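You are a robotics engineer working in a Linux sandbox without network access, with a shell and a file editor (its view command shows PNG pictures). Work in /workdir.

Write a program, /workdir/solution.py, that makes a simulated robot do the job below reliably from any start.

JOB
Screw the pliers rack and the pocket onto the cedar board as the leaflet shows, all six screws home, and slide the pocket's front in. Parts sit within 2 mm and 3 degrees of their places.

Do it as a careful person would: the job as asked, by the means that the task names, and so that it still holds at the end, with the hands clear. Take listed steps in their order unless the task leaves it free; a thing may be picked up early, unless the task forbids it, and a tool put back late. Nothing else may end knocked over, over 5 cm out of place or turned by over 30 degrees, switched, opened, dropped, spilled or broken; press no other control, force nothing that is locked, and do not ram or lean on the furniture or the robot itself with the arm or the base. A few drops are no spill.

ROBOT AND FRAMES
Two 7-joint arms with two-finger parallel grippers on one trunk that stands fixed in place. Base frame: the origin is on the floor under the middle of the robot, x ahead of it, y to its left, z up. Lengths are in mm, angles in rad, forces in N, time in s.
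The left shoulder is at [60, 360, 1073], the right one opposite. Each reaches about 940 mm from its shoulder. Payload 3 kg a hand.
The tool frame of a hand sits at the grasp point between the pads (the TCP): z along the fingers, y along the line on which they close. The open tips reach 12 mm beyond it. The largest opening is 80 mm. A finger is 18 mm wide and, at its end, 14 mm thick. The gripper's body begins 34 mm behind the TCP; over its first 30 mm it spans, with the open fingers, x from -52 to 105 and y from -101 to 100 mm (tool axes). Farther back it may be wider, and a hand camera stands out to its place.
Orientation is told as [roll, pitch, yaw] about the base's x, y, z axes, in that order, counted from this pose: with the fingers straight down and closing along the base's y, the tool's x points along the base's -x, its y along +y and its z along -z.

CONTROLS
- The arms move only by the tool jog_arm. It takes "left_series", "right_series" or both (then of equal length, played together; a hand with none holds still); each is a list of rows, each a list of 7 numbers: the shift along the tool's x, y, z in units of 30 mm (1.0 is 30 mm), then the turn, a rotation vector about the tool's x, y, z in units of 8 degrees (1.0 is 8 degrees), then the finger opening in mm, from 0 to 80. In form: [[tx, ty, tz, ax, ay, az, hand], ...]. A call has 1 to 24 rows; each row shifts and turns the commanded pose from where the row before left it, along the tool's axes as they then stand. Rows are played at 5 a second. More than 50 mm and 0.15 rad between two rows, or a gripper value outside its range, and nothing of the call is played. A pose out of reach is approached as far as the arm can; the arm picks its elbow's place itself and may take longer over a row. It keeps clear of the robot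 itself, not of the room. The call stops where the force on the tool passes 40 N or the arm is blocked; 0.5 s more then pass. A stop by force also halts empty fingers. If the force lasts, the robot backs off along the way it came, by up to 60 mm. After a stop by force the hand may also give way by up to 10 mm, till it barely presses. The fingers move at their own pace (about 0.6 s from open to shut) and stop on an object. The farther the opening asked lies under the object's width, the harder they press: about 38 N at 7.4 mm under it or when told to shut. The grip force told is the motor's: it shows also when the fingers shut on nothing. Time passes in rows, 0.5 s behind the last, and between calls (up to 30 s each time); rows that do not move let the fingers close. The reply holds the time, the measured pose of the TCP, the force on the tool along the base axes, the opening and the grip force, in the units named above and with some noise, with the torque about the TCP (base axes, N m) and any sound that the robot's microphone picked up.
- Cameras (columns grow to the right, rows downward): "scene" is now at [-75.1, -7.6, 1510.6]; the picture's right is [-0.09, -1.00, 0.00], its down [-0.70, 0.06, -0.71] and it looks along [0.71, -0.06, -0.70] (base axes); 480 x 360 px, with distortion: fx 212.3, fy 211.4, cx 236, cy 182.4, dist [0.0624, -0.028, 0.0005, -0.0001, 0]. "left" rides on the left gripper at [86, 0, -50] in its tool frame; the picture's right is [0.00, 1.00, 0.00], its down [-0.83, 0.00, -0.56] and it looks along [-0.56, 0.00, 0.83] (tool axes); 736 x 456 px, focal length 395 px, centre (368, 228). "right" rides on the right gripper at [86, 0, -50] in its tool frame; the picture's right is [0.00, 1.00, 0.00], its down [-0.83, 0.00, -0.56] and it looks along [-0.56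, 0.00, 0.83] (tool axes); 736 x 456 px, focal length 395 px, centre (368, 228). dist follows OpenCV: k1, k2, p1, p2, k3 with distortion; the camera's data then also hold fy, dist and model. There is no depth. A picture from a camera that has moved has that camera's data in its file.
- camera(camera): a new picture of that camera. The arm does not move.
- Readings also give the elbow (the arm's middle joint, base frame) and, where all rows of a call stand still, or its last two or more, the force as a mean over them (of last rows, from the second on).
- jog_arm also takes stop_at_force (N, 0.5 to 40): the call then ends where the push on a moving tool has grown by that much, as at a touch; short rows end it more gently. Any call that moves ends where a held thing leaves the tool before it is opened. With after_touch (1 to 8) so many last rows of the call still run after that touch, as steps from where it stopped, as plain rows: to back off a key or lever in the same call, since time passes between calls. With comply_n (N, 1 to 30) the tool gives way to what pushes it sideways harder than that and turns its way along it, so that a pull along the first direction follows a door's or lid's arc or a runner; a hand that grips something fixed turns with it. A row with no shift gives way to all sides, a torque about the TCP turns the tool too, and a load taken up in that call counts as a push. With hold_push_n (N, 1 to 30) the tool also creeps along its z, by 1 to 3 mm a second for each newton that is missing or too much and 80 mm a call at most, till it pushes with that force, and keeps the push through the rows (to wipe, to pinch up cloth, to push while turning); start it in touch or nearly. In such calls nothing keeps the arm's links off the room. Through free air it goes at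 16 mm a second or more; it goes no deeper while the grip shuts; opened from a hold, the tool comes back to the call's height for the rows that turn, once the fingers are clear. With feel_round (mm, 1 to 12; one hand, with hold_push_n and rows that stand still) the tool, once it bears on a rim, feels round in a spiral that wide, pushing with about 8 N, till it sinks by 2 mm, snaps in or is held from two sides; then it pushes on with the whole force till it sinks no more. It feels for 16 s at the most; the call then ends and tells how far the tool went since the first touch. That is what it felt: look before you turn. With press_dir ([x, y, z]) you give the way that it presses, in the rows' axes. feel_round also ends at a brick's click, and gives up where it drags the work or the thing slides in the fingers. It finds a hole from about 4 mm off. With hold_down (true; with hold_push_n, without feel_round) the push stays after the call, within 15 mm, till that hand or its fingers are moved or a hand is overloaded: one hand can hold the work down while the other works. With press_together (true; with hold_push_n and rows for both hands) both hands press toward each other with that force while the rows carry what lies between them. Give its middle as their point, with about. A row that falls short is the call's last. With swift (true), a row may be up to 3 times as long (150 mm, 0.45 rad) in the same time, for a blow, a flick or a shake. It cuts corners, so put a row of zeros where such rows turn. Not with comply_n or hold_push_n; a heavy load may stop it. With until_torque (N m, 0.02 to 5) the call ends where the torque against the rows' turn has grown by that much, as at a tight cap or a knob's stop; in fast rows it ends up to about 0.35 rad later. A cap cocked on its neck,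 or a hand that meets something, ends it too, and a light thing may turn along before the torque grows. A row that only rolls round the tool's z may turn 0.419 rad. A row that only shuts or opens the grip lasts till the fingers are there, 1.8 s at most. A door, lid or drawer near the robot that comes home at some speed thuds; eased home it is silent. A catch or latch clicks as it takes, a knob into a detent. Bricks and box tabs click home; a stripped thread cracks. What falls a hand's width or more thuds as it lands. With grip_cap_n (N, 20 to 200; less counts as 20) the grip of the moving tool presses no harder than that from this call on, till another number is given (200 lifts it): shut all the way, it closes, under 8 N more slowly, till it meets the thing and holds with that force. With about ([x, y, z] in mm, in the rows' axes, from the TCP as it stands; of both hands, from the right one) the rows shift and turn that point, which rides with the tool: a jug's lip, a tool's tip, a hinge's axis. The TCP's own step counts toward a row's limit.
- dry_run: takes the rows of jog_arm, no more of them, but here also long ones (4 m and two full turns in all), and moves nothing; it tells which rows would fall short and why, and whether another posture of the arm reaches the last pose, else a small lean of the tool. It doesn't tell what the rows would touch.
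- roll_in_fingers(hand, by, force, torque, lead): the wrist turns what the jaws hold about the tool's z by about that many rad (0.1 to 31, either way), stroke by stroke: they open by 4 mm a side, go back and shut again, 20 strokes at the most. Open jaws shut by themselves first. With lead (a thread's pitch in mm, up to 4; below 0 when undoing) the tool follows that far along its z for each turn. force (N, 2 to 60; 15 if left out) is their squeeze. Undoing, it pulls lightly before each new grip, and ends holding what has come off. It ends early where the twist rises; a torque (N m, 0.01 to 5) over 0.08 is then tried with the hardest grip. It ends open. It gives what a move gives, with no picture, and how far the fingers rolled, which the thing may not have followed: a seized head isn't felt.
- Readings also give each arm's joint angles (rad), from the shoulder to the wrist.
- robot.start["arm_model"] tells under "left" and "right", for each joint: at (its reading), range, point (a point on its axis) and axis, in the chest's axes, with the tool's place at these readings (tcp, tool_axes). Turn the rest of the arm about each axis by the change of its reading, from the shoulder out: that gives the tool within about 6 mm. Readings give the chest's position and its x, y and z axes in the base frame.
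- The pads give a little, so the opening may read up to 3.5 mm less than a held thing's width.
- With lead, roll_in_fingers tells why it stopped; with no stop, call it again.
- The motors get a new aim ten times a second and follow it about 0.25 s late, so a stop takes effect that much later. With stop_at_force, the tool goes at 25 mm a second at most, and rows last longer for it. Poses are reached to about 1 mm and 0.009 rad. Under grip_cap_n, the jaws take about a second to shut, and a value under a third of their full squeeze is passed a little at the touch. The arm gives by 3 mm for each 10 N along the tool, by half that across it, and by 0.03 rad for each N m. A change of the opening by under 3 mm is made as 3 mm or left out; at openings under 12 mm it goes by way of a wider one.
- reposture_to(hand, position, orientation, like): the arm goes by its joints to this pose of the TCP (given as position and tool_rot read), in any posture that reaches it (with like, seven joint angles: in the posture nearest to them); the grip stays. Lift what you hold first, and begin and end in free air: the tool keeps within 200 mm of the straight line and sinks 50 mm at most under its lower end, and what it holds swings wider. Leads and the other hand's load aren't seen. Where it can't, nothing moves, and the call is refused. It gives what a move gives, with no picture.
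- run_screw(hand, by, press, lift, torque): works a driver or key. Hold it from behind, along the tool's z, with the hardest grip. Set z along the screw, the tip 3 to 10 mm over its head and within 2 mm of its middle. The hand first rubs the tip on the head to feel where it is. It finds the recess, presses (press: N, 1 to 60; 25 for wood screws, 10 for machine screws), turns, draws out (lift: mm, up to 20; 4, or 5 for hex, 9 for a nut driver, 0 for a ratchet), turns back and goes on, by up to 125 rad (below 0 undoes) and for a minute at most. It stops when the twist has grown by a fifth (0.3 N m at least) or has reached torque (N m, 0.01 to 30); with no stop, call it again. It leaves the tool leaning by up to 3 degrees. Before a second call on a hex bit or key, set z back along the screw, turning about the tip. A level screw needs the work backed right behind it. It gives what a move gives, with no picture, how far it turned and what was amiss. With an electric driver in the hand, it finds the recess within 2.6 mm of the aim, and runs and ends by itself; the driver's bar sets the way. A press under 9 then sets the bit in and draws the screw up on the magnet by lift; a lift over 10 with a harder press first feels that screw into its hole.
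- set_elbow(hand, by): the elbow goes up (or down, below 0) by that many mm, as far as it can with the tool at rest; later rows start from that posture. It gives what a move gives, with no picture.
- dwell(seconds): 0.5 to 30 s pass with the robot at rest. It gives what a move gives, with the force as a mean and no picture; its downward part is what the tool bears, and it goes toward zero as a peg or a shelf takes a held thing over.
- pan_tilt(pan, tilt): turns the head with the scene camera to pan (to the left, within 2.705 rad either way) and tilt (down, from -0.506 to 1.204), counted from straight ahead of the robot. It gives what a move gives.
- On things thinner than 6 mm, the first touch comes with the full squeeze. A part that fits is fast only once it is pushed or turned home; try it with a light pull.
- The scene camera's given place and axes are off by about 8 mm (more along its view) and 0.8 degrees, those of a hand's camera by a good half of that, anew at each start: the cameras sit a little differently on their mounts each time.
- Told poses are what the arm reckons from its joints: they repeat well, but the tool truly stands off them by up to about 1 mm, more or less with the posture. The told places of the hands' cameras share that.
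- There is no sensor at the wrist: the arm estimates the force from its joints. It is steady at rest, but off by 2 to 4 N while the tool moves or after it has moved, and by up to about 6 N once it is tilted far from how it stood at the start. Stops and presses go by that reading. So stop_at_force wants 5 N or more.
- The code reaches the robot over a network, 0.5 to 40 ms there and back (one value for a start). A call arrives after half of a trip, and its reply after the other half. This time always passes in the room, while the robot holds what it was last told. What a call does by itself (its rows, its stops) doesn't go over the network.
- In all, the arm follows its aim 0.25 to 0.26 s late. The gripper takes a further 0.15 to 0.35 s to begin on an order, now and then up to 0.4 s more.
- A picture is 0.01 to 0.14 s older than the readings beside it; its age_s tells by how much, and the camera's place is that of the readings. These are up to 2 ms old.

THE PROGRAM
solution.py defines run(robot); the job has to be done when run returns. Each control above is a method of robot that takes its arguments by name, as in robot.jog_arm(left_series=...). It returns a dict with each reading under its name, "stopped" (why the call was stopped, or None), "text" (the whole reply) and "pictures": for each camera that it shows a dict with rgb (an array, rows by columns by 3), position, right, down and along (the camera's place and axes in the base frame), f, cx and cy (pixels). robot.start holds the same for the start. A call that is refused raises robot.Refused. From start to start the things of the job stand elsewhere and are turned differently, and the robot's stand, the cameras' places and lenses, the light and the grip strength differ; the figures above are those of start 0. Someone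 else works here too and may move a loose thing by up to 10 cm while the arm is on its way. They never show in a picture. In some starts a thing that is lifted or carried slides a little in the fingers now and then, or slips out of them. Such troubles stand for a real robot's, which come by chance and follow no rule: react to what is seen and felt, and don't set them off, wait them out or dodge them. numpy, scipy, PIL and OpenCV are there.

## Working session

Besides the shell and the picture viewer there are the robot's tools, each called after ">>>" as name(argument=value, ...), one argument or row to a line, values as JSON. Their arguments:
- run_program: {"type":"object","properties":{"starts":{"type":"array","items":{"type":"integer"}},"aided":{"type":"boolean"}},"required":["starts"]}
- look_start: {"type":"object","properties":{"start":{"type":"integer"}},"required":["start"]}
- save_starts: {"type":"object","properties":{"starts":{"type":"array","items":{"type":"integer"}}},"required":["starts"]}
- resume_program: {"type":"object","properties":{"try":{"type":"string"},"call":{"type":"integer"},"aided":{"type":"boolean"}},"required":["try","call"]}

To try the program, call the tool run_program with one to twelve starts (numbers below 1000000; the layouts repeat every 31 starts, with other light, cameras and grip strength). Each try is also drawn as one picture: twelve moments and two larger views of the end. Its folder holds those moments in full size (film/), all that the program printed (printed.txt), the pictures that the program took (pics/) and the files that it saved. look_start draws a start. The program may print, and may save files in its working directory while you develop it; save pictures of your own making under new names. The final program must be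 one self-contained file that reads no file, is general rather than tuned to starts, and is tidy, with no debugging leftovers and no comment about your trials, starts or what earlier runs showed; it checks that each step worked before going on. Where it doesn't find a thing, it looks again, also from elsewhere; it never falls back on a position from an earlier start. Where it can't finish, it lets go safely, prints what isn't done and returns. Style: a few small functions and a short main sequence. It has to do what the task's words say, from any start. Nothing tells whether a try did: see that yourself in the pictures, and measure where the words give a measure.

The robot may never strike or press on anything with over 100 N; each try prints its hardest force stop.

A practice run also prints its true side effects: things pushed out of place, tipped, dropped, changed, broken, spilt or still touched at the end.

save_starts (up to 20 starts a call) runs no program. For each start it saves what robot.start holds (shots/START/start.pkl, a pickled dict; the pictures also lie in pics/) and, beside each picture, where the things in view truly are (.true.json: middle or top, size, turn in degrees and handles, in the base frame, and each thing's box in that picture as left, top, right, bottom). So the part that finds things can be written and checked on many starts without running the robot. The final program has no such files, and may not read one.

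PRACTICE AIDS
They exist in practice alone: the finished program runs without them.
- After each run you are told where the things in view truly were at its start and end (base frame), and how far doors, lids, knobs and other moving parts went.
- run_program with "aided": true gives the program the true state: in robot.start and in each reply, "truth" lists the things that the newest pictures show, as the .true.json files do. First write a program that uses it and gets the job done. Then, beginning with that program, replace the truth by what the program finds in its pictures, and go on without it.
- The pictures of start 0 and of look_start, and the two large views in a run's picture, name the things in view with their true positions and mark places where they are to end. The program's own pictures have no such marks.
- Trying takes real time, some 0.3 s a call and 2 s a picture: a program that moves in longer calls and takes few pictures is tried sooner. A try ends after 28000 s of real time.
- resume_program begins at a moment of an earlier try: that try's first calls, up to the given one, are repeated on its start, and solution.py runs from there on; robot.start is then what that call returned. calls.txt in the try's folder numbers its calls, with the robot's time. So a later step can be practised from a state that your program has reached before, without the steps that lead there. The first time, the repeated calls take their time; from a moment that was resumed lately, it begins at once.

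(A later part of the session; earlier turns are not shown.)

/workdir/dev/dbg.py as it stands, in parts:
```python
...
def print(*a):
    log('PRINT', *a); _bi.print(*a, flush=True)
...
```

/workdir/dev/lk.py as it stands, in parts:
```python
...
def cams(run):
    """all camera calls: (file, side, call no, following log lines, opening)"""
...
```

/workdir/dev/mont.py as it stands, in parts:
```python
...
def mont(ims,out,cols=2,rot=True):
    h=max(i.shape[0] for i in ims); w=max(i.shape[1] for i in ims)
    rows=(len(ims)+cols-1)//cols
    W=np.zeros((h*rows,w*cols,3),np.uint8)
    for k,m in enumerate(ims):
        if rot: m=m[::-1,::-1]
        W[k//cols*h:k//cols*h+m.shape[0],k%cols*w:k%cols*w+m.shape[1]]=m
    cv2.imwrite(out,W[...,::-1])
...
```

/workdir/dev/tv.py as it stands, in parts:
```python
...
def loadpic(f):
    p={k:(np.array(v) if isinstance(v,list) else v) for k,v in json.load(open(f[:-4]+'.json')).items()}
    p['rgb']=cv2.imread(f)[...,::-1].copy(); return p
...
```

```bash
cd /workdir; cat dev/t.sh dev/lk.py dev/sum.py; ls runs/048_start180 | head -50; dev/t.sh 048_180 470 530 260 | head -120
```

```text
#!/bin/bash
# t.sh RUNDIR-suffix FROM TO [all]: trace between calls
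python3 - "$@" <<'P'
import sys,re,glob
d=glob.glob('/workdir/runs/'+sys.argv[1].replace('_','_start'))[0]; a,b=int(sys.argv[2]),int(sys.argv[3]); n=0
for l in open(d+'/trace.txt'):
    m=re.match(r'  #(\d+) ',l)
    if m: n=int(m[1])
    l=re.sub(r'(left|right) joints allow a turn[^]]*\]','',l.rstrip()).replace('np.float64','').replace('jog_arm ','')
    if a<=n<=b and ' camera ' not in l and (len(sys.argv)>4 or not m): print(l[:int(sys.argv[4]) if len(sys.argv)>4 else 150])
P
from t_drv import *
import re
def cams(run):
    """all camera calls: (file, side, call no, following log lines, opening)"""
    R=f'/workdir/runs/{run}/'; L=open(R+'trace.txt').read().split('\n')
    fs=sorted((f for f in glob.glob(R+'pics/*.png') if '/000_' not in f),key=lambda f:int(f.split('/')[-1].split('_')[0])); out=[]; op={'left':80,'right':80}; k=0
    for i,l in enumerate(L):
        m=re.match(r"  #(\d+) camera \{'camera': '(\w+)'",l)
        if m:
            fol=list(itertools.takewhile(lambda x:not x.startswith('  #'),L[i+1:i+30])); out.append((fs[k],m[2],int(m[1]),fol,op[m[2]])); k+=1
        elif l.startswith('  #'):
            sides=re.findall(r"'(left|right)':",l); os_=re.findall(r' o([\d.]+) g',l)
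            for s,o in zip(sides,os_): op[s]=float(o)
    return out
_at={}
def tool_at(run,n,side):
    if run not in _at:
        last={}; at={}
        for l in open(f'/workdir/runs/{run}/trace.txt').read().split('\n'):
            m=re.match(r"  #(\d+) (\w+) (\{.*?\})",l)
            if not m: continue
            sides=re.findall(r"'(left|right)'",m[3]); ps=re.findall(r'\| (\[.*?\]) (\[.*?\])',l)
            for s,(p,r) in zip(sides,ps): r=eval(r); last[s]=frame(*eval(p),r[2],r[1],r[0])@DOWN
            at[int(m[1])]=dict(last)
        _at[run]=at
    return _at[run][n][side]
def view_of(b,run,c):
    f,s,n,fol,o=c; a=getattr(b,s); p=loadpic(f); a.pose=tool_at(run,n,s).copy(); a.pose[:3,:3]=told_tool(p)[:3,:3]; a.opening=o; return View(p,a,b.things)
def state(run,n,after=False):
    R=f'/workdir/runs/{run}/'; sts=sorted(int(re.search(r'state_(\d+)',f)[1]) for f in glob.glob(R+'state_*.pkl'))
    return load_state(None,R+f'state_{min(s for s in sts if s>=n) if after else max(s for s in sts if s<n)}.pkl')
def pose_in(l):
    x=eval(re.search(r'\[.*?\]',l)[0]); return frame(*x[:3],np.radians(x[3]))
if __name__=='__main__':
    run=sys.argv[1].replace('_','_start'); ns=[int(a) for a in sys.argv[2:]]; ims=[]
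    for f,s,n,fol,o in cams(run):
        if n in ns: ims.append(loadpic(f)['rgb']); print(n,f[-14:],fol[:2])
    mont(ims,'/workdir/pics/m.png',cols=2)
import re,glob,sys,numpy as np
# compact summary of a run's trace
for d in sorted(sum([glob.glob('/workdir/runs/'+a.replace('_','_start')+('*' if '_' not in a else '')) for a in sys.argv[1:]],[])):
    print('#####',d.split('/')[-1]); o=''; last=None
    for l in open(d+'/trace.txt'):
        l=l.rstrip().replace('np.float64','')
        m=re.match(r'   (driving \d+|rests|felt) \[(.*?)\] ?(\S*)',l)
        if l.startswith('STATE'):
            if o: print(o)
            o=l[6:]; last=None
        elif l.startswith('=== STEP'): o+=' '+l[9:].replace('drive a screw of the','screw').replace('start a screw of the','start').replace('the ','')+':'
        elif m:
            v=m[2].split(); k=m[1].replace('driving ','')
            o+=(f' <{k} {v[0]},{v[1]}>' if k!=last else ' ')+v[2]; last=k
        elif re.match('   (pressed|circled)',l): o+=' '+l.split()[0][0].upper()+'['+' '.join(l[l.index('[')+1:-1].split())+']'
        elif l.startswith('screwed'): o+=' ='+' '.join(l[8:].split())
        elif l.startswith('mounted'): o+=' M['+' '.join(l[l.rindex('[')+1:-1].split())+']'
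        elif l.startswith('put down'): o+=' park'
        elif l.startswith('advance'): o+=' A'+str(eval(l[l.index('['):])[:3]).replace(' ','')
        elif l.startswith(('PRINT','front in')): o+=' !!'+l.split(': ')[-1]
        elif l.startswith('driver in holder'): o+=f' tilt{float(l.split()[3]):.2f}'
    print(o)
calls.txt
film
film.png
pics
printed.txt
solution.py
state_0.pkl
state_129.pkl
state_163.pkl
state_201.pkl
state_211.pkl
state_234.pkl
state_266.pkl
state_296.pkl
state_334.pkl
state_356.pkl
state_385.pkl
state_404.pkl
state_446.pkl
state_476.pkl
state_495.pkl
state_503.pkl
state_526.pkl
state_549.pkl
state_564.pkl
state_572.pkl
state_580.pkl
state_609.pkl
state_614.pkl
state_621.pkl
state_626.pkl
state_649.pkl
state_678.pkl
state_691.pkl
state_711.pkl
state_758.pkl
state_772.pkl
state_814.pkl
trace.txt
  #470 {'right': 6, 'hold_push_n': 19, 'press_dir': [0.29, -0.0, 0.96]} t=756.1 | [647.3, -64.2, 972.8] [0.002, -0.293, 0.468] F[-1.5, 2.7, 13.4] T[0.05, 0.28, 0.21] o42.0 g35.3 J[0.3, 0.3, 0.2, 2.0, -0.1, 0.5, 0.1] 
   driving 19 [-1.   0.5 -0.3] 0
  #471 {'right': 6, 'hold_push_n': 29, 'press_dir': [0.29, -0.0, 0.96]} t=757.8 | [646.2, -64.2, 970.5] [-0.002, -0.299, 0.481] F[-2.2, 1.5, 25.2] T[0.02, 0.43, 0.69] o42.0 g35.6 J[0.3, 0.3, 0.2, 2.0, -0.1, 0.5, 0.1] 
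   driving 29 [-0.7  0.4 -2.6] 0
  #472 {'right': 6, 'hold_push_n': 29, 'press_dir': [0.29, 0.0, 0.96]} t=759.5 | [645.6, -64.1, 970.3] [-0.005, -0.302, 0.485] F[-0.9, 0.8, 26.4] T[0.01, 0.34, 0.83] o42.0 g35.2 J[0.3, 0.3, 0.2, 2.0, -0.1, 0.5, 0.1] 
   driving 29 [-0.5  0.3 -2.8] 0
screwed [-0.06]
  #473 {'right': 5} t=761.0 | [649.1, -62.9, 970.5] [-0.002, -0.285, 0.47] F[-2.3, 2.0, 12.2] T[-0.19, 0.42, 0.3] o42.0 g35.0 J[0.3, 0.3, 0.2, 2.0, -0.1, 0.5, 0.1] 
  #474 {'right': 7} t=762.9 | [649.4, -63.5, 1031.3] [-0.004, -0.286, 0.461] F[-0.7, 1.3, -4.4] T[-0.17, 0.11, -0.04] o42.0 g35.1 J[0.3, 0.2, 0.2, 1.9, -0.1, 0.7, 0.1] 
  #475 {'right': 8} t=765.0 | [632.3, -230.1, 1039.9] [-0.002, -0.29, 0.462] F[-1.0, 0.5, -3.4] T[0.02, 0.22, -0.1] o42.0 g35.4 J[0.1, 0.0, 0.1, 2.2, 0.1, 0.6, -0.3] 
driver [-0.4, 0.1, -0.2, 0.0, 0.1, 0.03] tip in tool [56.09, 0.46, 189.17]
confirm board [643.8, 2.9, 739.4, -85.55] [0.42 0.   0.92 0.84]
confirm grooved block [649.1, -63.2, 755.4, 3.28] [0.25 0.02 0.93 0.72]
moved [-0.2  0.5 -0.6] local [66.3, 0.1, 16.0, 88.83, 0.0, 0.0]
STATE 476
=== STEP place the right block
  #477 {'right': 9} t=767.5 | [560.3, -450.2, 1079.4] [0.0, -0.002, 0.005] F[-0.9, 1.2, -1.9] T[0.16, 0.12, 0.13] o42.0 g35.0 J[-0.1, -0.1, -0.1, 2.2, -0.0, 1.1, -0.2] 
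  #478 {'left': 12} t=771.0 | [682.1, 241.0, 802.4] [0.003, 0.003, 0.003] F[0.0, -0.4, 0.5] T[0.11, -0.05, -0.03] o50.4 g0.0 J[0.6, 0.7, -0.4, 1.9, 0.4, 0.7, -0.1] 
confirm grooved block [681.4, 239.9, 740.0, 179.83] [0.59 0.   0.81 0.31]
  #480 {'left': 4} t=772.4 | [681.0, 240.1, 783.1] [-0.005, -0.004, -0.007] F[-0.6, -1.1, 0.7] T[0.06, 0.06, -0.05] o50.4 g0.1 J[0.5, 0.7, -0.3, 1.9, 0.4, 0.6, -0.1] 
   settle [ 0.36 -0.16 -0.1 ] 0.16
  #481 {'left': 4} t=773.7 | [681.2, 240.0, 763.9] [0.005, 0.005, -0.007] F[-0.3, -1.0, 0.6] T[0.05, 0.06, 0.02] o50.4 g0.1 J[0.5, 0.8, -0.3, 1.8, 0.4, 0.6, -0.1] 
  #482 {'left': 4, 'stop_at_force': 15} t=775.0 | [681.5, 239.8, 758.3] [0.003, -0.004, 0.004] F[-0.6, -0.9, 0.8] T[0.03, 0.06, 0.05] o50.4 g0.0 J[0.5, 0.8, -0.3, 1.8, 0.4, 0.6, -0.1] 
  #483 {'left': 5} t=777.0 | [681.6, 239.9, 758.3] [-0.004, -0.004, 0.003] F[-0.6, -0.8, 0.6] T[-0.02, -0.01, 0.01] o25.5 g34.8 J[0.5, 0.8, -0.3, 1.8, 0.4, 0.6, -0.1] 
grasp [-0.6, -0.8, 0.0, 0.27, 0.0, 0.0] [-0.3, -0.9, -0.3, -0.09, -0.23, -0.21] 0.65
  #485 {'left': 6} t=778.7 | [681.4, 239.6, 798.2] [-0.004, -0.004, 0.002] F[-0.1, -1.9, -0.8] T[0.1, 0.07, -0.17] o25.1 g34.5 J[0.5, 0.7, -0.4, 1.9, 0.4, 0.6, -0.1] 
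  #486 {'left': 19} t=783.0 | [644.6, -113.3, 812.4] [-0.007, -0.007, 0.078] F[-0.5, -0.9, 0.8] T[0.12, -0.04, 0.07] o24.9 g35.2 J[0.9, 1.0, -0.3, 1.2, 0.3, 0.9, 0.6] 
hold grooved block [-2.2, -1.1, -7.2, 1.12, 11.6, -2.07] 0.06 0.45
confirm board [646.3, 2.8, 741.2, -85.54] [3.1  0.   0.8  0.56]
  #488 {'left': 6} t=784.5 | [658.2, -141.0, 795.4] [-0.033, 0.183, 0.064] F[-0.7, -1.1, -0.4] T[0.11, -0.1, -0.1] o24.9 g35.3 J[0.7, 1.4, -0.2, 0.5, 0.4, 1.4, 0.6] left hand out of reach, approached as far as the arm can: row 4 (row 4: the arm is stretched; s
   settle [ 1.71 -2.85 -6.66] 0.56
  #489 {'left': 4} t=786.0 | [658.3, -140.5, 790.8] [-0.04, 0.192, 0.073] F[-0.2, -0.3, 0.3] T[-0.04, 0.04, 0.01] o24.9 g34.7 J[0.7, 1.4, -0.2, 0.4, 0.3, 1.4, 0.7] 
   settle [ 1.83 -3.13 -2.07] 1.16
  #490 {'left': 4} t=786.7 | [658.3, -140.5, 790.8] [-0.04, 0.192, 0.073] F[-0.5, -0.4, 0.3] T[-0.03, 0.05, 0.01] o24.9 g35.2 J[0.7, 1.4, -0.2, 0.4, 0.3, 1.4, 0.7] left hand out of reach, approached as far as the arm can: row 1 (row 1: the arm is stretched; sh
   settle [ 1.83 -3.13 -2.07] 1.16
  #491 {'left': 4} t=788.0 | [657.5, -141.7, 790.2] [-0.04, 0.19, 0.073] F[-1.1, -0.7, 2.4] T[-0.01, 0.06, 0.05] o24.9 g34.7 J[0.7, 1.4, -0.1, 0.4, 0.3, 1.4, 0.7] 
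   settle [ 2.58 -1.94 -1.47] 1.16
  #492 {'left': 4} t=788.8 | [657.5, -141.8, 790.1] [-0.04, 0.19, 0.073] F[-1.0, -0.7, 2.7] T[0.0, 0.05, 0.05] o24.9 g35.3 J[0.7, 1.4, -0.1, 0.4, 0.3, 1.4, 0.7] left hand out of reach, approached as far as the arm can: row 1 (row 1: the arm is stretched; short
   settle [ 2.58 -1.84 -1.37] 1.16
  #493 {'left': 4} t=790.1 | [657.6, -141.7, 790.2] [-0.047, 0.197, 0.08] F[-1.3, 0.2, 3.7] T[0.01, -0.05, 0.11] o24.9 g35.1 J[0.7, 1.4, -0.0, 0.5, 0.2, 1.4, 0.7] 
   settle [ 2.65 -1.73 -1.48] 1.65
  #494 {'left': 4} t=790.8 | [657.6, -141.8, 790.2] [-0.047, 0.197, 0.08] F[-1.2, 0.1, 3.6] T[0.01, -0.05, 0.1] o24.9 g34.6 J[0.7, 1.4, -0.0, 0.5, 0.2, 1.4, 0.7] left hand out of reach, approached as far as the arm can: row 1 (row 1: the arm is stretched; shor
   settle [ 2.65 -1.63 -1.48] 1.65
  #495 {'left': 4} t=792.1 | [657.6, -141.3, 790.0] [-0.046, 0.197, 0.08] F[-1.2, -0.6, 4.6] T[0.12, -0.05, 0.08] o24.9 g34.8 J[0.7, 1.4, -0.0, 0.4, 0.2, 1.4, 0.7] 
   settle [ 2.66 -2.15 -1.28] 1.64
PRINT Trying to place the right block: the left hand does not settle at its place.
STATE 495
=== STEP get ready
  #496 {'left': 7} t=793.8 | [659.8, -142.5, 867.1] [-0.047, 0.199, 0.08] F[-0.8, 0.4, -1.0] T[0.06, -0.01, -0.11] o0.0 g24.0 J[0.6, 1.3, 0.1, 0.6, 0.0, 1.4, 0.7]  stopped in row 7 (left hand): the held thing left the tool; the commanded pose is now the measur
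  #497 {'right': 5} t=795.4 | [560.4, -450.0, 1031.3] [0.0, -0.002, 0.005] F[-0.7, 0.6, -2.8] T[0.15, -0.04, 0.27] o42.0 g34.9 J[-0.1, -0.1, -0.1, 2.3, -0.0, 0.9, -0.2] 
  #498 {'left': 13, 'right': 13} t=798.8 | [500.1, 219.9, 1099.9] [0.0, 0.002, -0.003] F[-0.5, -0.9, 0.6] T[0.19, 0.06, -0.01] o0.0 g23.6 J[0.3, -0.3, 0.0, 2.3, 0.0, 1.1, 0.3] | [499.6, -220.2, 1100.2] [0.0, -0.001, 0.007] F[0.0, 0.8, -1.0] T[-0.08, 0.12, 0.2]
confirm board [645.8, 3.9, 742.3, -85.45] [1.63 0.   0.87 0.84]
confirm tool block [781.7, -502.3, 740.0, -68.17] [0.05 0.   0.96 0.85]
confirm screw stand [598.6, -417.9, 740.0, -117.82] [0.43 0.   0.98 0.78]
confirm pocket front [721.9, 400.0, 740.0, 90.62] [0.25 0.   0.86 0.82]
  #501 {'right': 9} t=801.5 | [559.3, -449.9, 1080.0] [0.0, 0.0, -0.007] F[-0.5, 0.8, -2.1] T[-0.02, 0.06, 0.3] o42.0 g34.7 J[-0.1, -0.1, -0.1, 2.2, -0.0, 1.1, -0.2] 
put down grooved block [580.0, 240.0, 740.0, -178.56, 0.0, 0.0]
  #502 {'left': 15} t=805.0 | [583.1, 240.1, 805.8] [-0.042, 0.201, 0.007] F[0.0, -1.0, 0.6] T[0.08, -0.06, 0.1] o0.0 g24.1 J[0.2, 0.5, -0.0, 2.1, 0.1, 0.7, 0.1] 
PRINT Trying to get ready: the grooved block has slipped out of the fingers.
STATE 503
=== STEP get ready
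  #504 {'left': 3} t=806.5 | [583.2, 240.0, 805.9] [-0.042, 0.201, 0.007] F[0.0, -1.1, 0.6] T[0.09, -0.07, 0.09] o9.9 g0.1 J[0.2, 0.5, -0.0, 2.1, 0.1, 0.7, 0.1] 
  #505 {'left': 6} t=808.2 | [582.3, 240.3, 870.5] [-0.042, 0.201, 0.018] F[-1.0, -0.2, -0.5] T[0.03, 0.08, -0.02] o9.9 g0.0 J[0.2, 0.4, -0.0, 2.1, 0.1, 0.9, 0.1] 
  #506 {'right': 5} t=809.8 | [558.9, -450.2, 1031.5] [0.0, 0.0, -0.007] F[-0.5, 0.7, -1.7] T[0.06, 0.06, 0.25] o42.0 g34.7 J[-0.1, -0.1, -0.1, 2.3, -0.0, 1.0, -0.2] 
  #507 {'left': 7, 'right': 7} t=811.8 | [539.3, 340.1, 1059.1] [-0.004, -0.25, 0.004] F[-0.2, -1.5, 0.4] T[0.14, 0.07, 0.05] o9.9 g0.1 J[0.1, -0.3, -0.1, 2.5, -0.1, 0.7, 0.1] | [539.7, -339.5, 1060.8] [0.0, -0.244, 0.0] F[-0.5, 1.0, -3.7] T[-0.12, 0.17, 0.0] 
confirm tool block [781.9, -502.1, 740.0, -68.12] [0.21 0.   0.9  0.8 ]
confirm screw stand [599.1, -418.0, 740.0, -117.87] [0.48 0.   1.   0.78]
confirm pocket front [721.0, 400.1, 740.0, 90.2] [0.91 0.01 0.96 0.8 ]
  #510 {'left': 7, 'right': 7} t=816.5 | [559.6, 139.0, 1079.7] [0.005, -0.003, 0.003] F[0.0, -0.2, 0.6] T[0.14, 0.05, -0.1] o9.9 g0.1 J[0.3, -0.0, 0.1, 2.1, -0.0, 1.1, 0.4] | [559.9, -140.6, 1080.0] [0.006, -0.005, -0.003] F[0.4, 1.4, -2.9] T[-0.06, 0.01, 0.1
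confirm board [646.3, 3.7, 742.4, -85.41] [0.46 0.   0.89 0.84]
  #513 {'left': 8, 'right': 8} t=821.3 | [561.1, 380.0, 1059.7] [0.002, -0.004, -0.007] F[1.0, -1.1, 1.0] T[0.1, 0.03, 0.01] o9.9 g0.1 J[0.1, -0.1, -0.1, 2.2, -0.0, 1.0, -0.0] | [560.6, -380.4, 1061.0] [-0.005, 0.002, 0.002] F[-0.3, 2.2, -2.9] T[-0.11, 0.17, 0
  #516 {'left': 7, 'right': 7} t=826.1 | [421.0, 260.2, 1141.0] [-0.003, -0.146, 0.0] F[0.8, -0.2, 0.9] T[0.03, 0.04, -0.03] o9.9 g0.1 J[0.2, -0.7, 0.1, 2.6, 0.0, 1.1, 0.3] | [420.6, -259.2, 1140.1] [0.003, -0.145, 0.002] F[-0.3, 1.6, -3.5] T[-0.11, 0.23, 0.01
  #519 {'left': 4, 'right': 4} t=830.4 | [500.2, 219.9, 1100.0] [0.002, 0.002, 0.002] F[0.2, 0.3, 0.7] T[-0.11, 0.08, -0.11] o9.9 g0.1 J[0.2, -0.3, 0.1, 2.3, 0.0, 1.1, 0.3] | [500.0, -220.7, 1100.6] [0.004, -0.002, -0.002] F[-0.7, 1.1, -2.0] T[0.04, -0.1, 0.04
  #522 {'right': 9} t=835.4 | [559.8, -449.9, 1080.7] [-0.002, 0.0, 0.002] F[-0.4, 0.5, -3.3] T[0.07, -0.03, 0.17] o42.0 g34.9 J[-0.1, -0.1, -0.0, 2.2, -0.0, 1.1, -0.2] 
  #523 {'left': 9} t=837.7 | [536.4, 273.4, 916.3] [0.003, 0.002, -0.724] F[-0.8, -0.9, 0.4] T[0.05, -0.14, -0.1] o9.9 g0.1 J[0.2, 0.1, -0.0, 2.4, -0.0, 0.6, -0.5] 
  #525 {'left': 11} t=840.4 | [530.2, 221.1, 916.6] [-0.001, -0.002, 0.271] F[-1.3, -0.6, -0.6] T[0.1, -0.01, 0.0] o9.9 g0.1 J[0.3, 0.1, -0.0, 2.4, 0.0, 0.6, 0.6] 
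near [583.7, 176.5, 757.2, 14.44, -0.83, 1.71] 0.47 0.62
near [582.8, 178.7, 758.8, 8.94, -5.34, 3.55] 0.47 0.61
near [583.5, 178.1, 757.8, 9.28, -5.38, 2.5] 0.47 0.58
near [580.7, 176.1, 759.3, 4.65, 5.04, 2.1] 0.47 0.74
near [582.8, 175.4, 756.8, 4.36, 1.34, 0.53] 0.46 0.82
near [585.4, 173.7, 753.5, -170.69, 3.93, -3.53] 0.45 0.76
near [589.6, 175.7, 758.3, -176.6, 8.16, -0.01] 0.46 0.6
near [613.8, 186.0, 762.0, 5.88, -1.32, 6.72] 0.47 0.69
near [613.7, 184.0, 762.1, 0.55, -1.03, 2.5] 0.47 0.61
near [613.8, 185.7, 761.9, 6.0, -1.33, 6.18] 0.45 0.66
near [582.0, 179.7, 758.8, -1.85, 3.05, 3.59] 0.41 0.59
near [616.2, 182.6, 757.8, -2.18, 0.5, 3.25] 0.43 0.62
near [568.8, 176.6, 756.4, 94.03, 0.19, -4.99] 0.38 0.55
near [569.1, 176.2, 755.8, 93.76, 0.93, -5.0] 0.38 0.55
near [614.8, 178.0, 759.6, -171.68, 0.27, 2.42] 0.41 0.57
near [619.1, 183.6, 758.0, 0.41, 3.12, 4.9] 0.4 0.58
near [568.8, 176.6, 756.4, 94.07, 0.17, -4.98] 0.32 0.55
near [621.7, 189.5, 760.0, -169.05, 2.8, 0.99] 0.42 0.24
near [598.1, 179.9, 762.3, 93.34, 0.31, -1.18] 0.35 0.5
near [568.7, 176.6, 756.5, 93.96, 0.15, -4.99] 0.31 0.54
near [612.7, 194.6, 760.4, 3.93, 3.03, -9.51] 0.32 0.86
near [616.4, 195.1, 761.8, 4.68, -1.19, -9.54] 0.32 0.85
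near [588.8, 179.8, 764.1, 93.18, 0.38, -0.85] 0.31 0.61
near [607.5, 190.6, 759.3, 40.18, 0.84, 4.04] 0.3 0.46
near [537.1, 179.2, 763.5, -1.34, 2.6, -0.33] 0.3 0.43
near [520.1, 198.3, 762.3, 88.61, 4.5, -4.31] 0.46 0.62
near [520.3, 198.0, 761.5, 88.67, 4.38, -3.62] 0.45 0.6
near [571.5, 180.7, 760.9, 92.24, 3.82, -1.1] 0.44 0.7
near [571.5, 180.4, 761.0, 91.78, 4.63, -1.15] 0.44 0.7
near [581.2, 179.7, 761.7, 0.29, -3.17, -3.32] 0.44 0.64
near [520.2, 213.4, 761.1, 88.76, 3.75, 1.66] 0.44 0.32
near [520.1, 213.4, 761.2, 88.8, 3.68, 2.11] 0.44 0.33
near [571.4, 180.3, 761.2, 91.75, 4.79, -1.2] 0.43 0.71
near [519.6, 173.8, 763.6, 88.28, 5.54, -4.08] 0.43 0.64
near [519.8, 191.3, 762.3, 89.91, 0.03, 1.21] 0.43 0.37
near [585.1, 180.7, 760.8, 3.67, 0.7, 2.23] 0.42 0.85
near [520.8, 177.7, 759.6, 88.55, 4.77, -0.96] 0.42 0.43
near [520.2, 227.8, 761.6, 89.71, 0.74, -0.24] 0.41 0.27
near [520.5, 253.2, 760.3, 88.39, 4.84, 0.32] 0.41 0.27
near [520.4, 262.8, 760.9, 89.09, 2.7, 0.6] 0.41 0.29
near [584.1, 188.2, 757.8, 0.41, -3.67, -1.79] 0.41 0.33
near [584.2, 186.9, 757.8, -1.67, -0.31, -4.37] 0.41 0.49
near [520.3, 277.6, 760.9, 90.16, -0.59, 1.58] 0.4 0.25
near [584.1, 187.4, 757.8, -0.92, -0.93, -3.11] 0.4 0.43
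```

```bash
cd /workdir; dev/t.sh 048_180 527 680 170 | grep -v '^near' | grep -v '^  #' | head -90; cd dev; python3 lk.py 048_180 487 500 550 551 556 558 560 563
```

```text
confirm tool block [781.7, -501.8, 740.0, -68.15] [0.42 0.   0.91 0.83]
confirm screw stand [598.9, -417.5, 740.0, -117.88] [0.47 0.   1.   0.81]
confirm pocket front [721.1, 399.9, 740.0, 90.34] [0.18 0.   0.96 0.81]
confirm board [646.1, 3.8, 742.2, -85.43] [0.23 0.   0.88 0.84]
PRINT Trying to get ready: not found: grooved block.
STATE 549
=== STEP get ready
confirm tool block [783.3, -502.2, 740.0, -68.16] [1.7  0.   0.91 0.78]
confirm screw stand [599.9, -417.5, 740.0, -117.91] [0.97 0.   1.   0.76]
confirm pocket front [720.7, 400.1, 740.0, 90.33] [0.41 0.   0.96 0.78]
confirm board [646.0, 3.7, 742.1, -85.44] [0.19 0.   0.87 0.84]
found grooved block [670.7, -200.1, 740.0, 52.26] 1.18
STATE 564
=== STEP place the right block
slide [670.7, -200.1, 740.0, 52.26, 0.0, 0.0] [-92.4, -38.3, -0.0, 0.0, 0.0, 0.0] [670.7, -200.1, 775.0, 137.48, 11.46, 180.0]
confirm grooved block [585.7, -222.6, 740.0, 71.76] [17.37  0.34  0.15  0.37]
PRINT Trying to place the right block: the grooved block is not where it was seen.
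STATE 572
=== STEP get ready
confirm board [645.7, 4.2, 742.6, -85.48] [0.78 0.   0.89 0.86]
confirm tool block [781.9, -502.3, 740.0, -68.19] [1.4  0.   0.97 0.83]
confirm screw stand [598.7, -417.9, 740.0, -117.82] [1.2  0.   0.99 0.75]
confirm pocket front [721.8, 400.4, 740.0, 90.75] [1.06 0.01 0.89 0.79]
found grooved block [604.0, -207.7, 740.0, -169.59] 1.6
STATE 580
=== STEP place the right block
slide [604.0, -207.7, 740.0, -169.59, 0.0, 0.0] [-20.0, -0.0, -0.0, 0.0, 0.0, 0.0] [604.0, -207.7, 775.0, 133.78, 0.0, 180.0]
confirm grooved block [588.4, -208.9, 740.0, -169.67] [4.58 0.   0.68 0.72]
confirm grooved block [588.8, -207.5, 740.0, -169.38] [1.44 0.01 0.55 0.68]
   settle [0.4  0.46 1.  ] 0.1
grasp [-1.0, -0.3, 0.0, 1.28, 0.0, 0.0] [-0.6, -1.2, -0.7, 0.84, -0.04, -0.05] 0.6
put down grooved block [780.0, 140.0, 740.0, -179.16, 0.0, 0.0]
hold grooved block [2.8, 0.1, 3.1, 0.26, 1.49, -0.56] 0.6 0.69
confirm grooved block [779.7, 138.5, 740.0, -179.37] [1.52 0.   0.66 0.77]
confirm grooved block [779.1, 140.0, 740.0, -179.61] [1.59 0.   0.8  0.86]
marks grooved block [0.048 0.048] [0.016 0.098]
confirm grooved block [778.9, 141.3, 740.0, 178.99] [1.33 0.02 0.38 0.61] SIDEWAYS
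PRINT Trying to place the right block: the grooved block is not where it was seen.
STATE 609
=== STEP get ready
confirm board [646.1, 3.6, 742.2, -85.47] [0.86 0.   0.91 0.85]
confirm tool block [782.4, -502.2, 740.0, -68.13] [0.48 0.   0.96 0.92]
confirm screw stand [598.9, -417.9, 740.0, -117.83] [0.12 0.   0.99 0.68]
confirm pocket front [721.6, 400.0, 740.0, 90.85] [0.45 0.   0.79 0.79]
found grooved block [780.0, 139.1, 740.0, -179.22] 1.75
STATE 614
=== STEP place the right block
confirm grooved block [779.7, 138.5, 740.0, -179.35] [0.7  0.   0.65 0.76]
confirm grooved block [779.1, 140.0, 740.0, -179.69] [1.65 0.01 0.82 0.89]
marks grooved block [0.049 0.049] [0.015 0.104]
confirm grooved block [778.4, 138.2, 740.0, -179.62] [1.91 0.   0.39 0.52]
PRINT Trying to place the right block: the grooved block is not where it was seen.
STATE 621
=== STEP get ready
confirm pocket front [721.2, 400.0, 740.0, 90.72] [0.37 0.   0.8  0.79]
found grooved block [779.3, 138.2, 740.0, 0.4] 1.6
STATE 626
=== STEP place the right block
confirm grooved block [779.6, 138.5, 740.0, 0.59] [0.49 0.   0.84 0.74]
confirm grooved block [779.3, 140.1, 740.0, 0.37] [1.55 0.   0.71 0.89]
marks grooved block [0.054 0.054] [0.107 0.015]
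confirm grooved block [779.5, 139.5, 740.0, 0.1] [0.66 0.   0.61 0.48]
   settle [0.03 0.75 0.  ] 0.07
grasp [0.5, 0.1, 0.0, 0.63, 0.0, 0.0] [0.8, 0.7, 0.3, 0.36, 0.03, -0.11] 0.49
hold grooved block [-0.2, 0.2, 2.0, 0.22, -0.95, -0.81] 0.22 0.57
confirm board [645.6, 2.8, 741.3, -85.44] [1.26 0.   0.78 0.55]
   settle [-0.5   0.09  0.44] 0.26
   settle [ 0.2  -0.11 -0.16] 0.26
proud 0.45 ((0.36277024280373915), (0.463944922828432))
confirm board [645.9, 6.0, 741.4, -85.51] [3.2  0.   0.74 0.64]
mounted grooved block [-0.3, -0.5, -0.2, 0.06, 0.31, -0.07] [0.62 0.4  0.71]
STATE 649
=== STEP drive a screw of the right block
driver [2.1, -0.1, 0.2, 0.0, -0.57, -0.04] tip in tool [54.04, 0.31, 189.56]
confirm screw stand [598.8, -417.5, 740.0, -118.02] [0.42 0.   0.93 0.75]
heads [[0.02, 0.93], [0.01, 0.75], [0.03, 0.93], [0.01, 0.64], [0.03, 0.93], [0.77, 0.08]]
   settle [ 0.49  0.36 -0.19] 0.0
   settle [ 0.19  0.46 -0.19] 0.0
   settle [ 0.49 -0.14  0.21] 0.0
   settle [-0.01 -0.04  0.11] 0.0
   aimed [-0.  -0.  -2.9]
   pressed [1.7 0.3 2.6]
driver [0.1, -0.0, 0.1, 0.0, -0.02, -0.01] tip in tool [53.93, 0.27, 189.5]
confirm screw stand [597.5, -417.4, 740.0, -119.24] [1.3  0.02 0.97 0.77]
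heads [[0.02, 0.95], [0.01, 0.79], [0.03, 0.96], [0.01, 0.71], [0.02, 0.94], [0.01, 0.64]]
driver [0.1, -0.1, -0.1, 0.0, -0.03, -0.03] tip in tool [53.86, 0.18, 189.58]
confirm board [644.0, 7.0, 739.0, -85.54] [3.17 0.   0.93 0.85]
confirm grooved block [655.6, -138.3, 755.0, -175.81] [0.36 0.   0.8  0.83]
place [-0.3, -0.2, -0.0, -0.26, 0.0, 0.0]
   settle [-0.01 -0.36 -0.12] 0.0
487 s/538_left.png ['hold grooved block [-2.2, -1.1, -7.2, 1.12, 11.6, -2.07] 0.06 0.45', 'confirm board [646.3, 2.8, 741.2, -85.54] [3.1  0.   0.8  0.56] ']
500 /552_right.png ['confirm board [645.8, 3.9, 742.3, -85.45] [1.63 0.   0.87 0.84] ', 'confirm tool block [781.7, -502.3, 740.0, -68.17] [0.05 0.   0.96 0.85] ']
558 /613_right.png ['confirm board [646.0, 3.7, 742.1, -85.44] [0.19 0.   0.87 0.84] ']
560 s/615_left.png []
563 s/618_left.png []
```

```bash
cd /workdir/dev; python3 - <<'E'
from lk import *
run='048_start180'
cs=cams(run)
for c in cs:
    if 478<=c[2]<=690: print(c[2],c[1],c[3][:1])
E
python3 lk.py 048_180 487 500 629 631 634 648
```

```text
479 left ['confirm grooved block [681.4, 239.9, 740.0, 179.83] [0.59 0.   0.81 0.31] ']
484 left ['grasp [-0.6, -0.8, 0.0, 0.27, 0.0, 0.0] [-0.3, -0.9, -0.3, -0.09, -0.23, -0.21] 0.65']
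487 left ['hold grooved block [-2.2, -1.1, -7.2, 1.12, 11.6, -2.07] 0.06 0.45']
499 left []
500 right ['confirm board [645.8, 3.9, 742.3, -85.45] [1.63 0.   0.87 0.84] ']
503 left ['PRINT Trying to get ready: the grooved block has slipped out of the fingers.']
508 left []
509 right ['confirm tool block [781.9, -502.1, 740.0, -68.12] [0.21 0.   0.9  0.8 ] ']
511 left []
512 right ['confirm board [646.3, 3.7, 742.4, -85.41] [0.46 0.   0.89 0.84] ']
514 left []
515 right []
517 left []
518 right []
520 left []
521 right []
524 left []
526 left ['near [583.7, 176.5, 757.2, 14.44, -0.83, 1.71] 0.47 0.62']
531 left []
532 right ['confirm tool block [781.7, -501.8, 740.0, -68.15] [0.42 0.   0.91 0.83] ']
534 left []
535 right ['confirm board [646.1, 3.8, 742.2, -85.43] [0.23 0.   0.88 0.84] ']
537 left []
538 right []
540 left []
541 right []
543 left []
544 right []
547 left []
549 left ['near [584.7, 178.0, 755.0, 6.41, -4.55, 2.84] 0.49 0.69']
554 left []
555 right ['confirm tool block [783.3, -502.2, 740.0, -68.16] [1.7  0.   0.91 0.78] ']
557 left []
558 right ['confirm board [646.0, 3.7, 742.1, -85.44] [0.19 0.   0.87 0.84] ']
560 left []
561 right []
563 left []
564 right ['found grooved block [670.7, -200.1, 740.0, 52.26] 1.18 ']
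572 left ['confirm grooved block [585.7, -222.6, 740.0, 71.76] [17.37  0.34  0.15  0.37] ']
576 left []
577 right ['confirm board [645.7, 4.2, 742.6, -85.48] [0.78 0.   0.89 0.86] ']
579 left []
580 right ['found grooved block [604.0, -207.7, 740.0, -169.59] 1.6 ']
588 left ['confirm grooved block [588.4, -208.9, 740.0, -169.67] [4.58 0.   0.68 0.72] ']
590 left ['confirm grooved block [588.8, -207.5, 740.0, -169.38] [1.44 0.01 0.55 0.68] ']
595 left ['grasp [-1.0, -0.3, 0.0, 1.28, 0.0, 0.0] [-0.6, -1.2, -0.7, 0.84, -0.04, -0.05] 0.6']
598 left ['hold grooved block [2.8, 0.1, 3.1, 0.26, 1.49, -0.56] 0.6 0.69']
605 left ['confirm grooved block [779.7, 138.5, 740.0, -179.37] [1.52 0.   0.66 0.77] ']
607 left ['confirm grooved block [779.1, 140.0, 740.0, -179.61] [1.59 0.   0.8  0.86] ']
609 left ['confirm grooved block [778.9, 141.3, 740.0, 178.99] [1.33 0.02 0.38 0.61] SIDEWAYS']
613 left []
614 right ['confirm board [646.1, 3.6, 742.2, -85.47] [0.86 0.   0.91 0.85] ']
617 left ['confirm grooved block [779.7, 138.5, 740.0, -179.35] [0.7  0.   0.65 0.76] ']
619 left ['confirm grooved block [779.1, 140.0, 740.0, -179.69] [1.65 0.01 0.82 0.89] ']
621 left ['confirm grooved block [778.4, 138.2, 740.0, -179.62] [1.91 0.   0.39 0.52] ']
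625 left []
626 right ['confirm pocket front [721.2, 400.0, 740.0, 90.72] [0.37 0.   0.8  0.79] ']
629 left ['confirm grooved block [779.6, 138.5, 740.0, 0.59] [0.49 0.   0.84 0.74] ']
631 left ['confirm grooved block [779.3, 140.1, 740.0, 0.37] [1.55 0.   0.71 0.89] ']
633 left ['confirm grooved block [779.5, 139.5, 740.0, 0.1] [0.66 0.   0.61 0.48] ']
638 left ['grasp [0.5, 0.1, 0.0, 0.63, 0.0, 0.0] [0.8, 0.7, 0.3, 0.36, 0.03, -0.11] 0.49']
642 left ['hold grooved block [-0.2, 0.2, 2.0, 0.22, -0.95, -0.81] 0.22 0.57']
649 left ['confirm board [645.9, 6.0, 741.4, -85.51] [3.2  0.   0.74 0.64] ']
654 right ['driver [2.1, -0.1, 0.2, 0.0, -0.57, -0.04] tip in tool [54.04, 0.31, 189.56]']
663 right ['driver [0.1, -0.0, 0.1, 0.0, -0.02, -0.01] tip in tool [53.93, 0.27, 189.5]']
665 right ['driver [0.1, -0.1, -0.1, 0.0, -0.03, -0.03] tip in tool [53.86, 0.18, 189.58]']
678 right ['driver [0.1, 0.1, -0.3, -0.0, -0.02, 0.04] tip in tool [53.87, 0.31, 189.93]']
680 right ['driver [-0.4, 0.2, 0.3, 0.0, 0.12, 0.06] tip in tool [54.19, 0.5, 189.5]']
487 s/538_left.png ['hold grooved block [-2.2, -1.1, -7.2, 1.12, 11.6, -2.07] 0.06 0.45', 'confirm board [646.3, 2.8, 741.2, -85.54] [3.1  0.   0.8  0.56] ']
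500 /552_right.png ['confirm board [645.8, 3.9, 742.3, -85.45] [1.63 0.   0.87 0.84] ', 'confirm tool block [781.7, -502.3, 740.0, -68.17] [0.05 0.   0.96 0.85] ']
629 s/686_left.png ['confirm grooved block [779.6, 138.5, 740.0, 0.59] [0.49 0.   0.84 0.74] ']
631 s/688_left.png ['confirm grooved block [779.3, 140.1, 740.0, 0.37] [1.55 0.   0.71 0.89] ', 'marks grooved block [0.054 0.054] [0.107 0.015]']
```

```bash
cd /workdir/dev; python3 - <<'E'
from lk import *
run='048_start180'
cs={c[2]:c for c in cams(run)}
ims=[]
for n,box_ in [(487,(150,150,600,456)),(500,(0,0,736,456)),(629,(250,120,500,330)),(631,(250,120,500,330)),(649,(150,100,600,400)),(680,(0,0,500,300))]:
    im=loadpic(cs[n][0])['rgb']; x0,y0,x1,y1=box_
    ims.append(cv2.resize(np.ascontiguousarray(im[y0:y1,x0:x1]),(736,456),interpolation=cv2.INTER_CUBIC))
mont(ims,'/workdir/pics/m.png',cols=2)
E
```

```text
(no output)
```

View /workdir/pics/m.png

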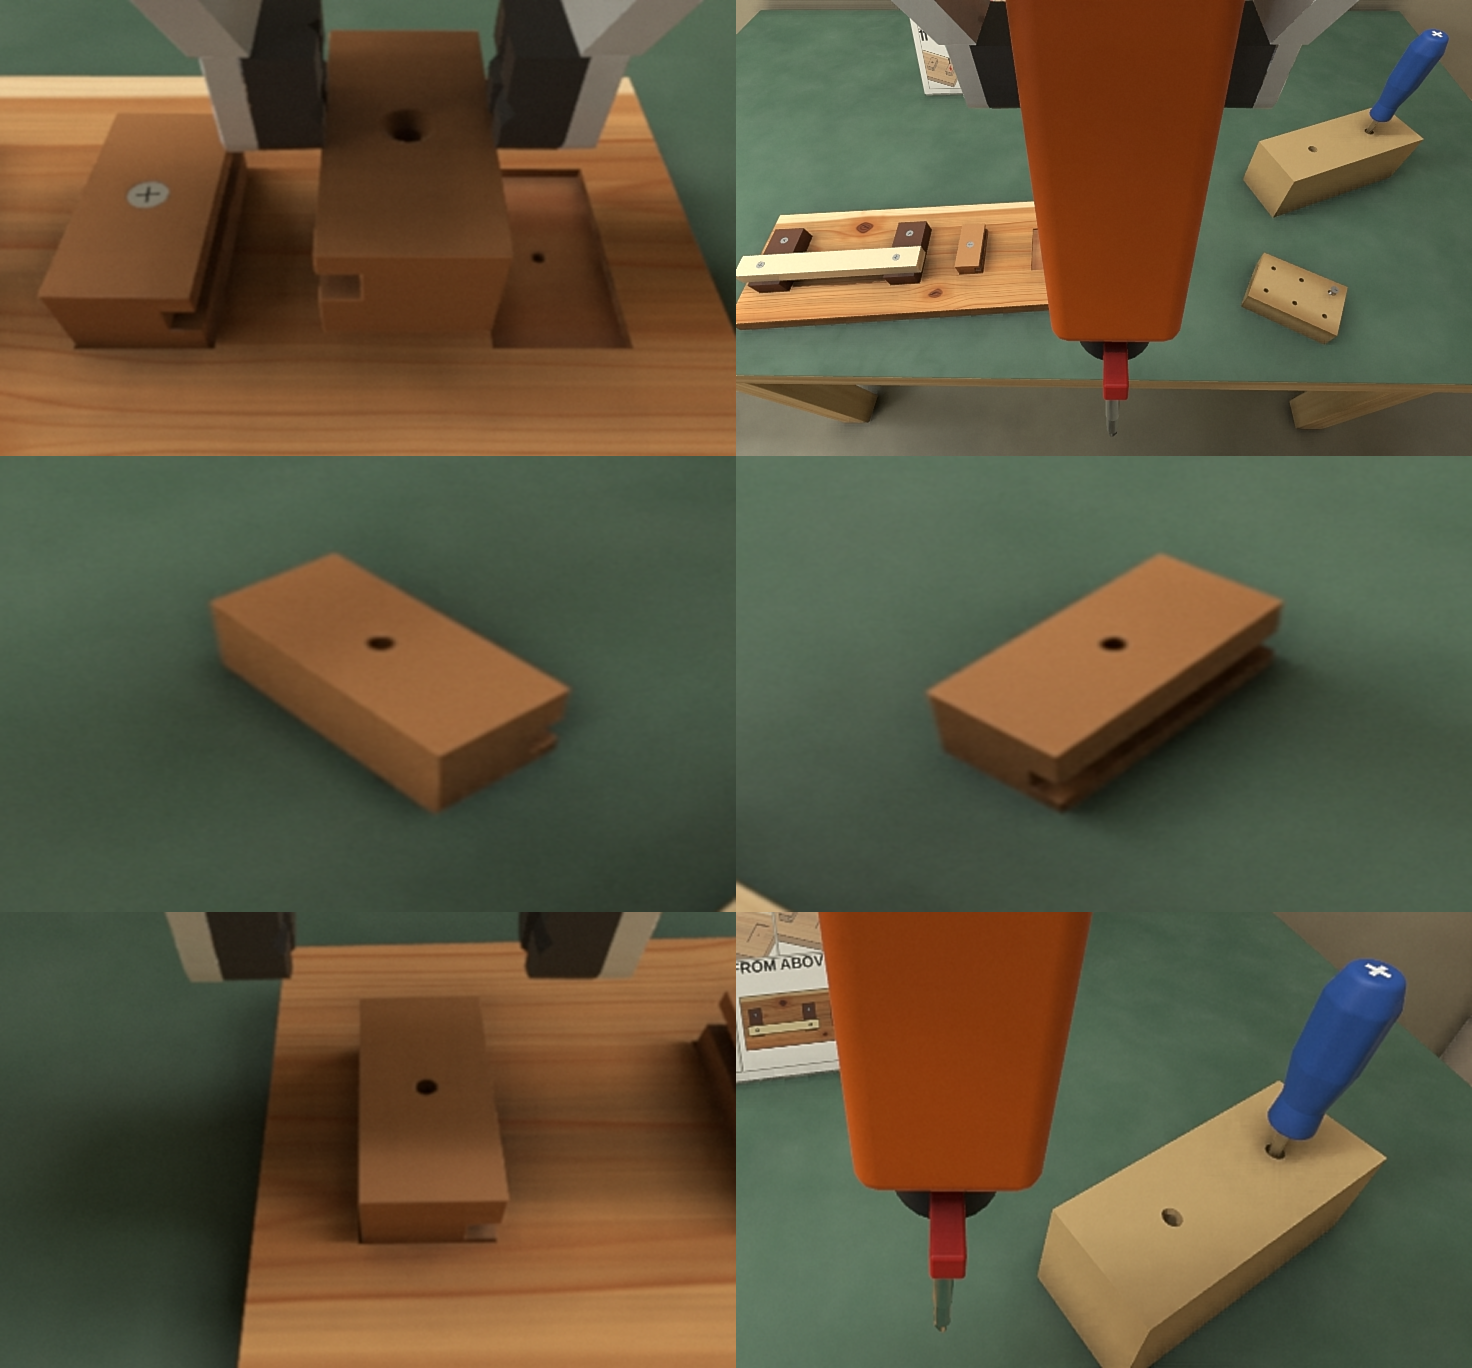

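```bash
cd /workdir/dev; cat t_drv.py | head -30; cat tv.py | head -30; ls ../runs | tr '\n' ' '; grep -l "tip over" ../runs/*/trace.txt
```

```text
from tv import *
def log(*a): pass
def rv(b,side,f,opening=80):
    a=getattr(b,side); p=loadpic(f); a.pose=a.camera_shift@told_tool(p); a.opening=opening; return View(p,a,b.things)
if __name__=='__main__':
  b=load_state(None,'/workdir/runs/017_start26/state_3.pkl')
  V=[rv(b,'right',f'/workdir/runs/017_start26/pics/{n}_right.png',o) for n,o in [('098',80),('100',80),('107',42),('110',42)]]
  H=b.one(HOLDER); confirm(V[0],H,10); print(desc(H.pose)); D=H.pose@IN_HOLDER
  grasp=frame(*eval(sys.argv[1]))@DOWN
  Ds=[D,D,V[2].tool@inv(grasp)@D,V[3].tool@inv(grasp)@D]
  print('tip in tool',(inv(grasp)@D)[:3,3])
  ims=[]
  for v,d in zip(V,Ds):
    eye=apply(inv(d),v.camera[:3,3]); print('eye',eye.round(1))
    # profile along the plane x=-21 and y=0
    for y in (0,10):
        z=np.arange(-150,260,.1); P=apply(d,np.c_[-21+0*z,y+0*z,z]); c=v.sample(v.project(P)[None])[0]; g=norm(np.gradient(c,axis=0),axis=1)/norm(np.gradient(v.project(P),axis=0),axis=1)
        g=cv2.GaussianBlur(g[None],(0,0),4)[0]
        pk=[i for i in range(1,len(z)-1) if g[i]>g[i-1] and g[i]>=g[i+1] and g[i]>12 and 0<v.project(P[i])[1]<455]
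        print('  y',y,[(round(z[i],1),int(g[i])) for i in pk])
    for z0 in (130,160,190):
        y=np.arange(-30,30,.05); P=apply(d,np.c_[-16.5+0*y,y,z0+0*y]); c=v.sample(v.project(P)[None])[0]; g=cv2.GaussianBlur(norm(np.gradient(c,axis=0),axis=1)[None],(0,0),4)[0]
        print('  z',z0,y[:400][g[:400].argmax()].round(2),y[-400:][g[-400:].argmax()].round(2))
    u=v.project(apply(d,[-21,0,80])).astype(int); im=draw(v,[Thing(DRIVER,d)],4); x0=u[0]*4-300; ims.append(im[max(0,min(u[1]*4-450,1824-800)):][:800,x0:x0+600])
  mont(ims[:3],'/workdir/pics/m.png',cols=3)
import sys; sys.path.insert(0,'/workdir/dev')
import json,time,pickle,glob
for _p in ['p1','p2','p3','p4','p5','dbg']: exec(compile(open(f'/workdir/dev/{_p}.py').read(),f'/workdir/dev/{_p}.py','exec'))
from mont import mont
def loadpic(f):
    p={k:(np.array(v) if isinstance(v,list) else v) for k,v in json.load(open(f[:-4]+'.json')).items()}
    p['rgb']=cv2.imread(f)[...,::-1].copy(); return p
class FA: pass
def mk(p,x=[0]*6,opening=80,things=(),tc=None):
    x=np.array(x,float); a=FA(); a.mount=nominal_mount()@frame(*x[:3],*x[3:6]/200); a.pose=told_tool(p); a.opening=opening
    a.table_colour=table_colour(p) if tc is None else tc
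    return View(p,a,things)
def draw(v,items,s=1,crop=None):
    im=cv2.resize(v.image.clip(0,255).astype(np.uint8),None,fx=s,fy=s,interpolation=cv2.INTER_CUBIC)
    for t in items:
        P=t.points; P=P[v.shows(P,t,t.pose)]
        for u in v.project(P): cv2.circle(im,tuple(((u+.5)*s*16-8).astype(int)),8,(0,255,255),-1,cv2.LINE_AA,4)
    if crop: im=im[crop[1]*s:crop[3]*s,crop[0]*s:crop[2]*s]
    return im
print=_bi.print
002_start1 004_start0 005_start0 006_start21 007_start21 008_start21 009_start21 010_start21 011_start21 012_start4 013_start17 013_start22 013_start25 013_start6 014_start25 015_start25 016_start26 017_start26 018_start26 019_start26 020_start26 021_start26 022_start26 023_start26 024_start26 025_start0 025_start13 025_start22 025_start5 026_start5 027_start0 028_start0 028_start22 028_start5 029_start22 030_start22 031_start22 032_start0 033_start5 034_start13 035_start13 036_start125 036_start126 036_start133 036_start137 036_start146 037_start125 037_start126 037_start127 037_start128 037_start130 037_start131 037_start133 037_start137 038_start131 039_start131 040_start131 041_start131 042_start131 043_start155 043_start156 043_start157 043_start159 043_start161 043_start164 043_start168 043_start169 044_start164 045_start164 046_start168 047_start168 048_start156 048_start157 048_start159 048_start169 048_start171 048_start172 048_start176 048_start177 048_start180 048_start182 ../runs/044_start164/trace.txt
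../runs/047_start168/trace.txt
```

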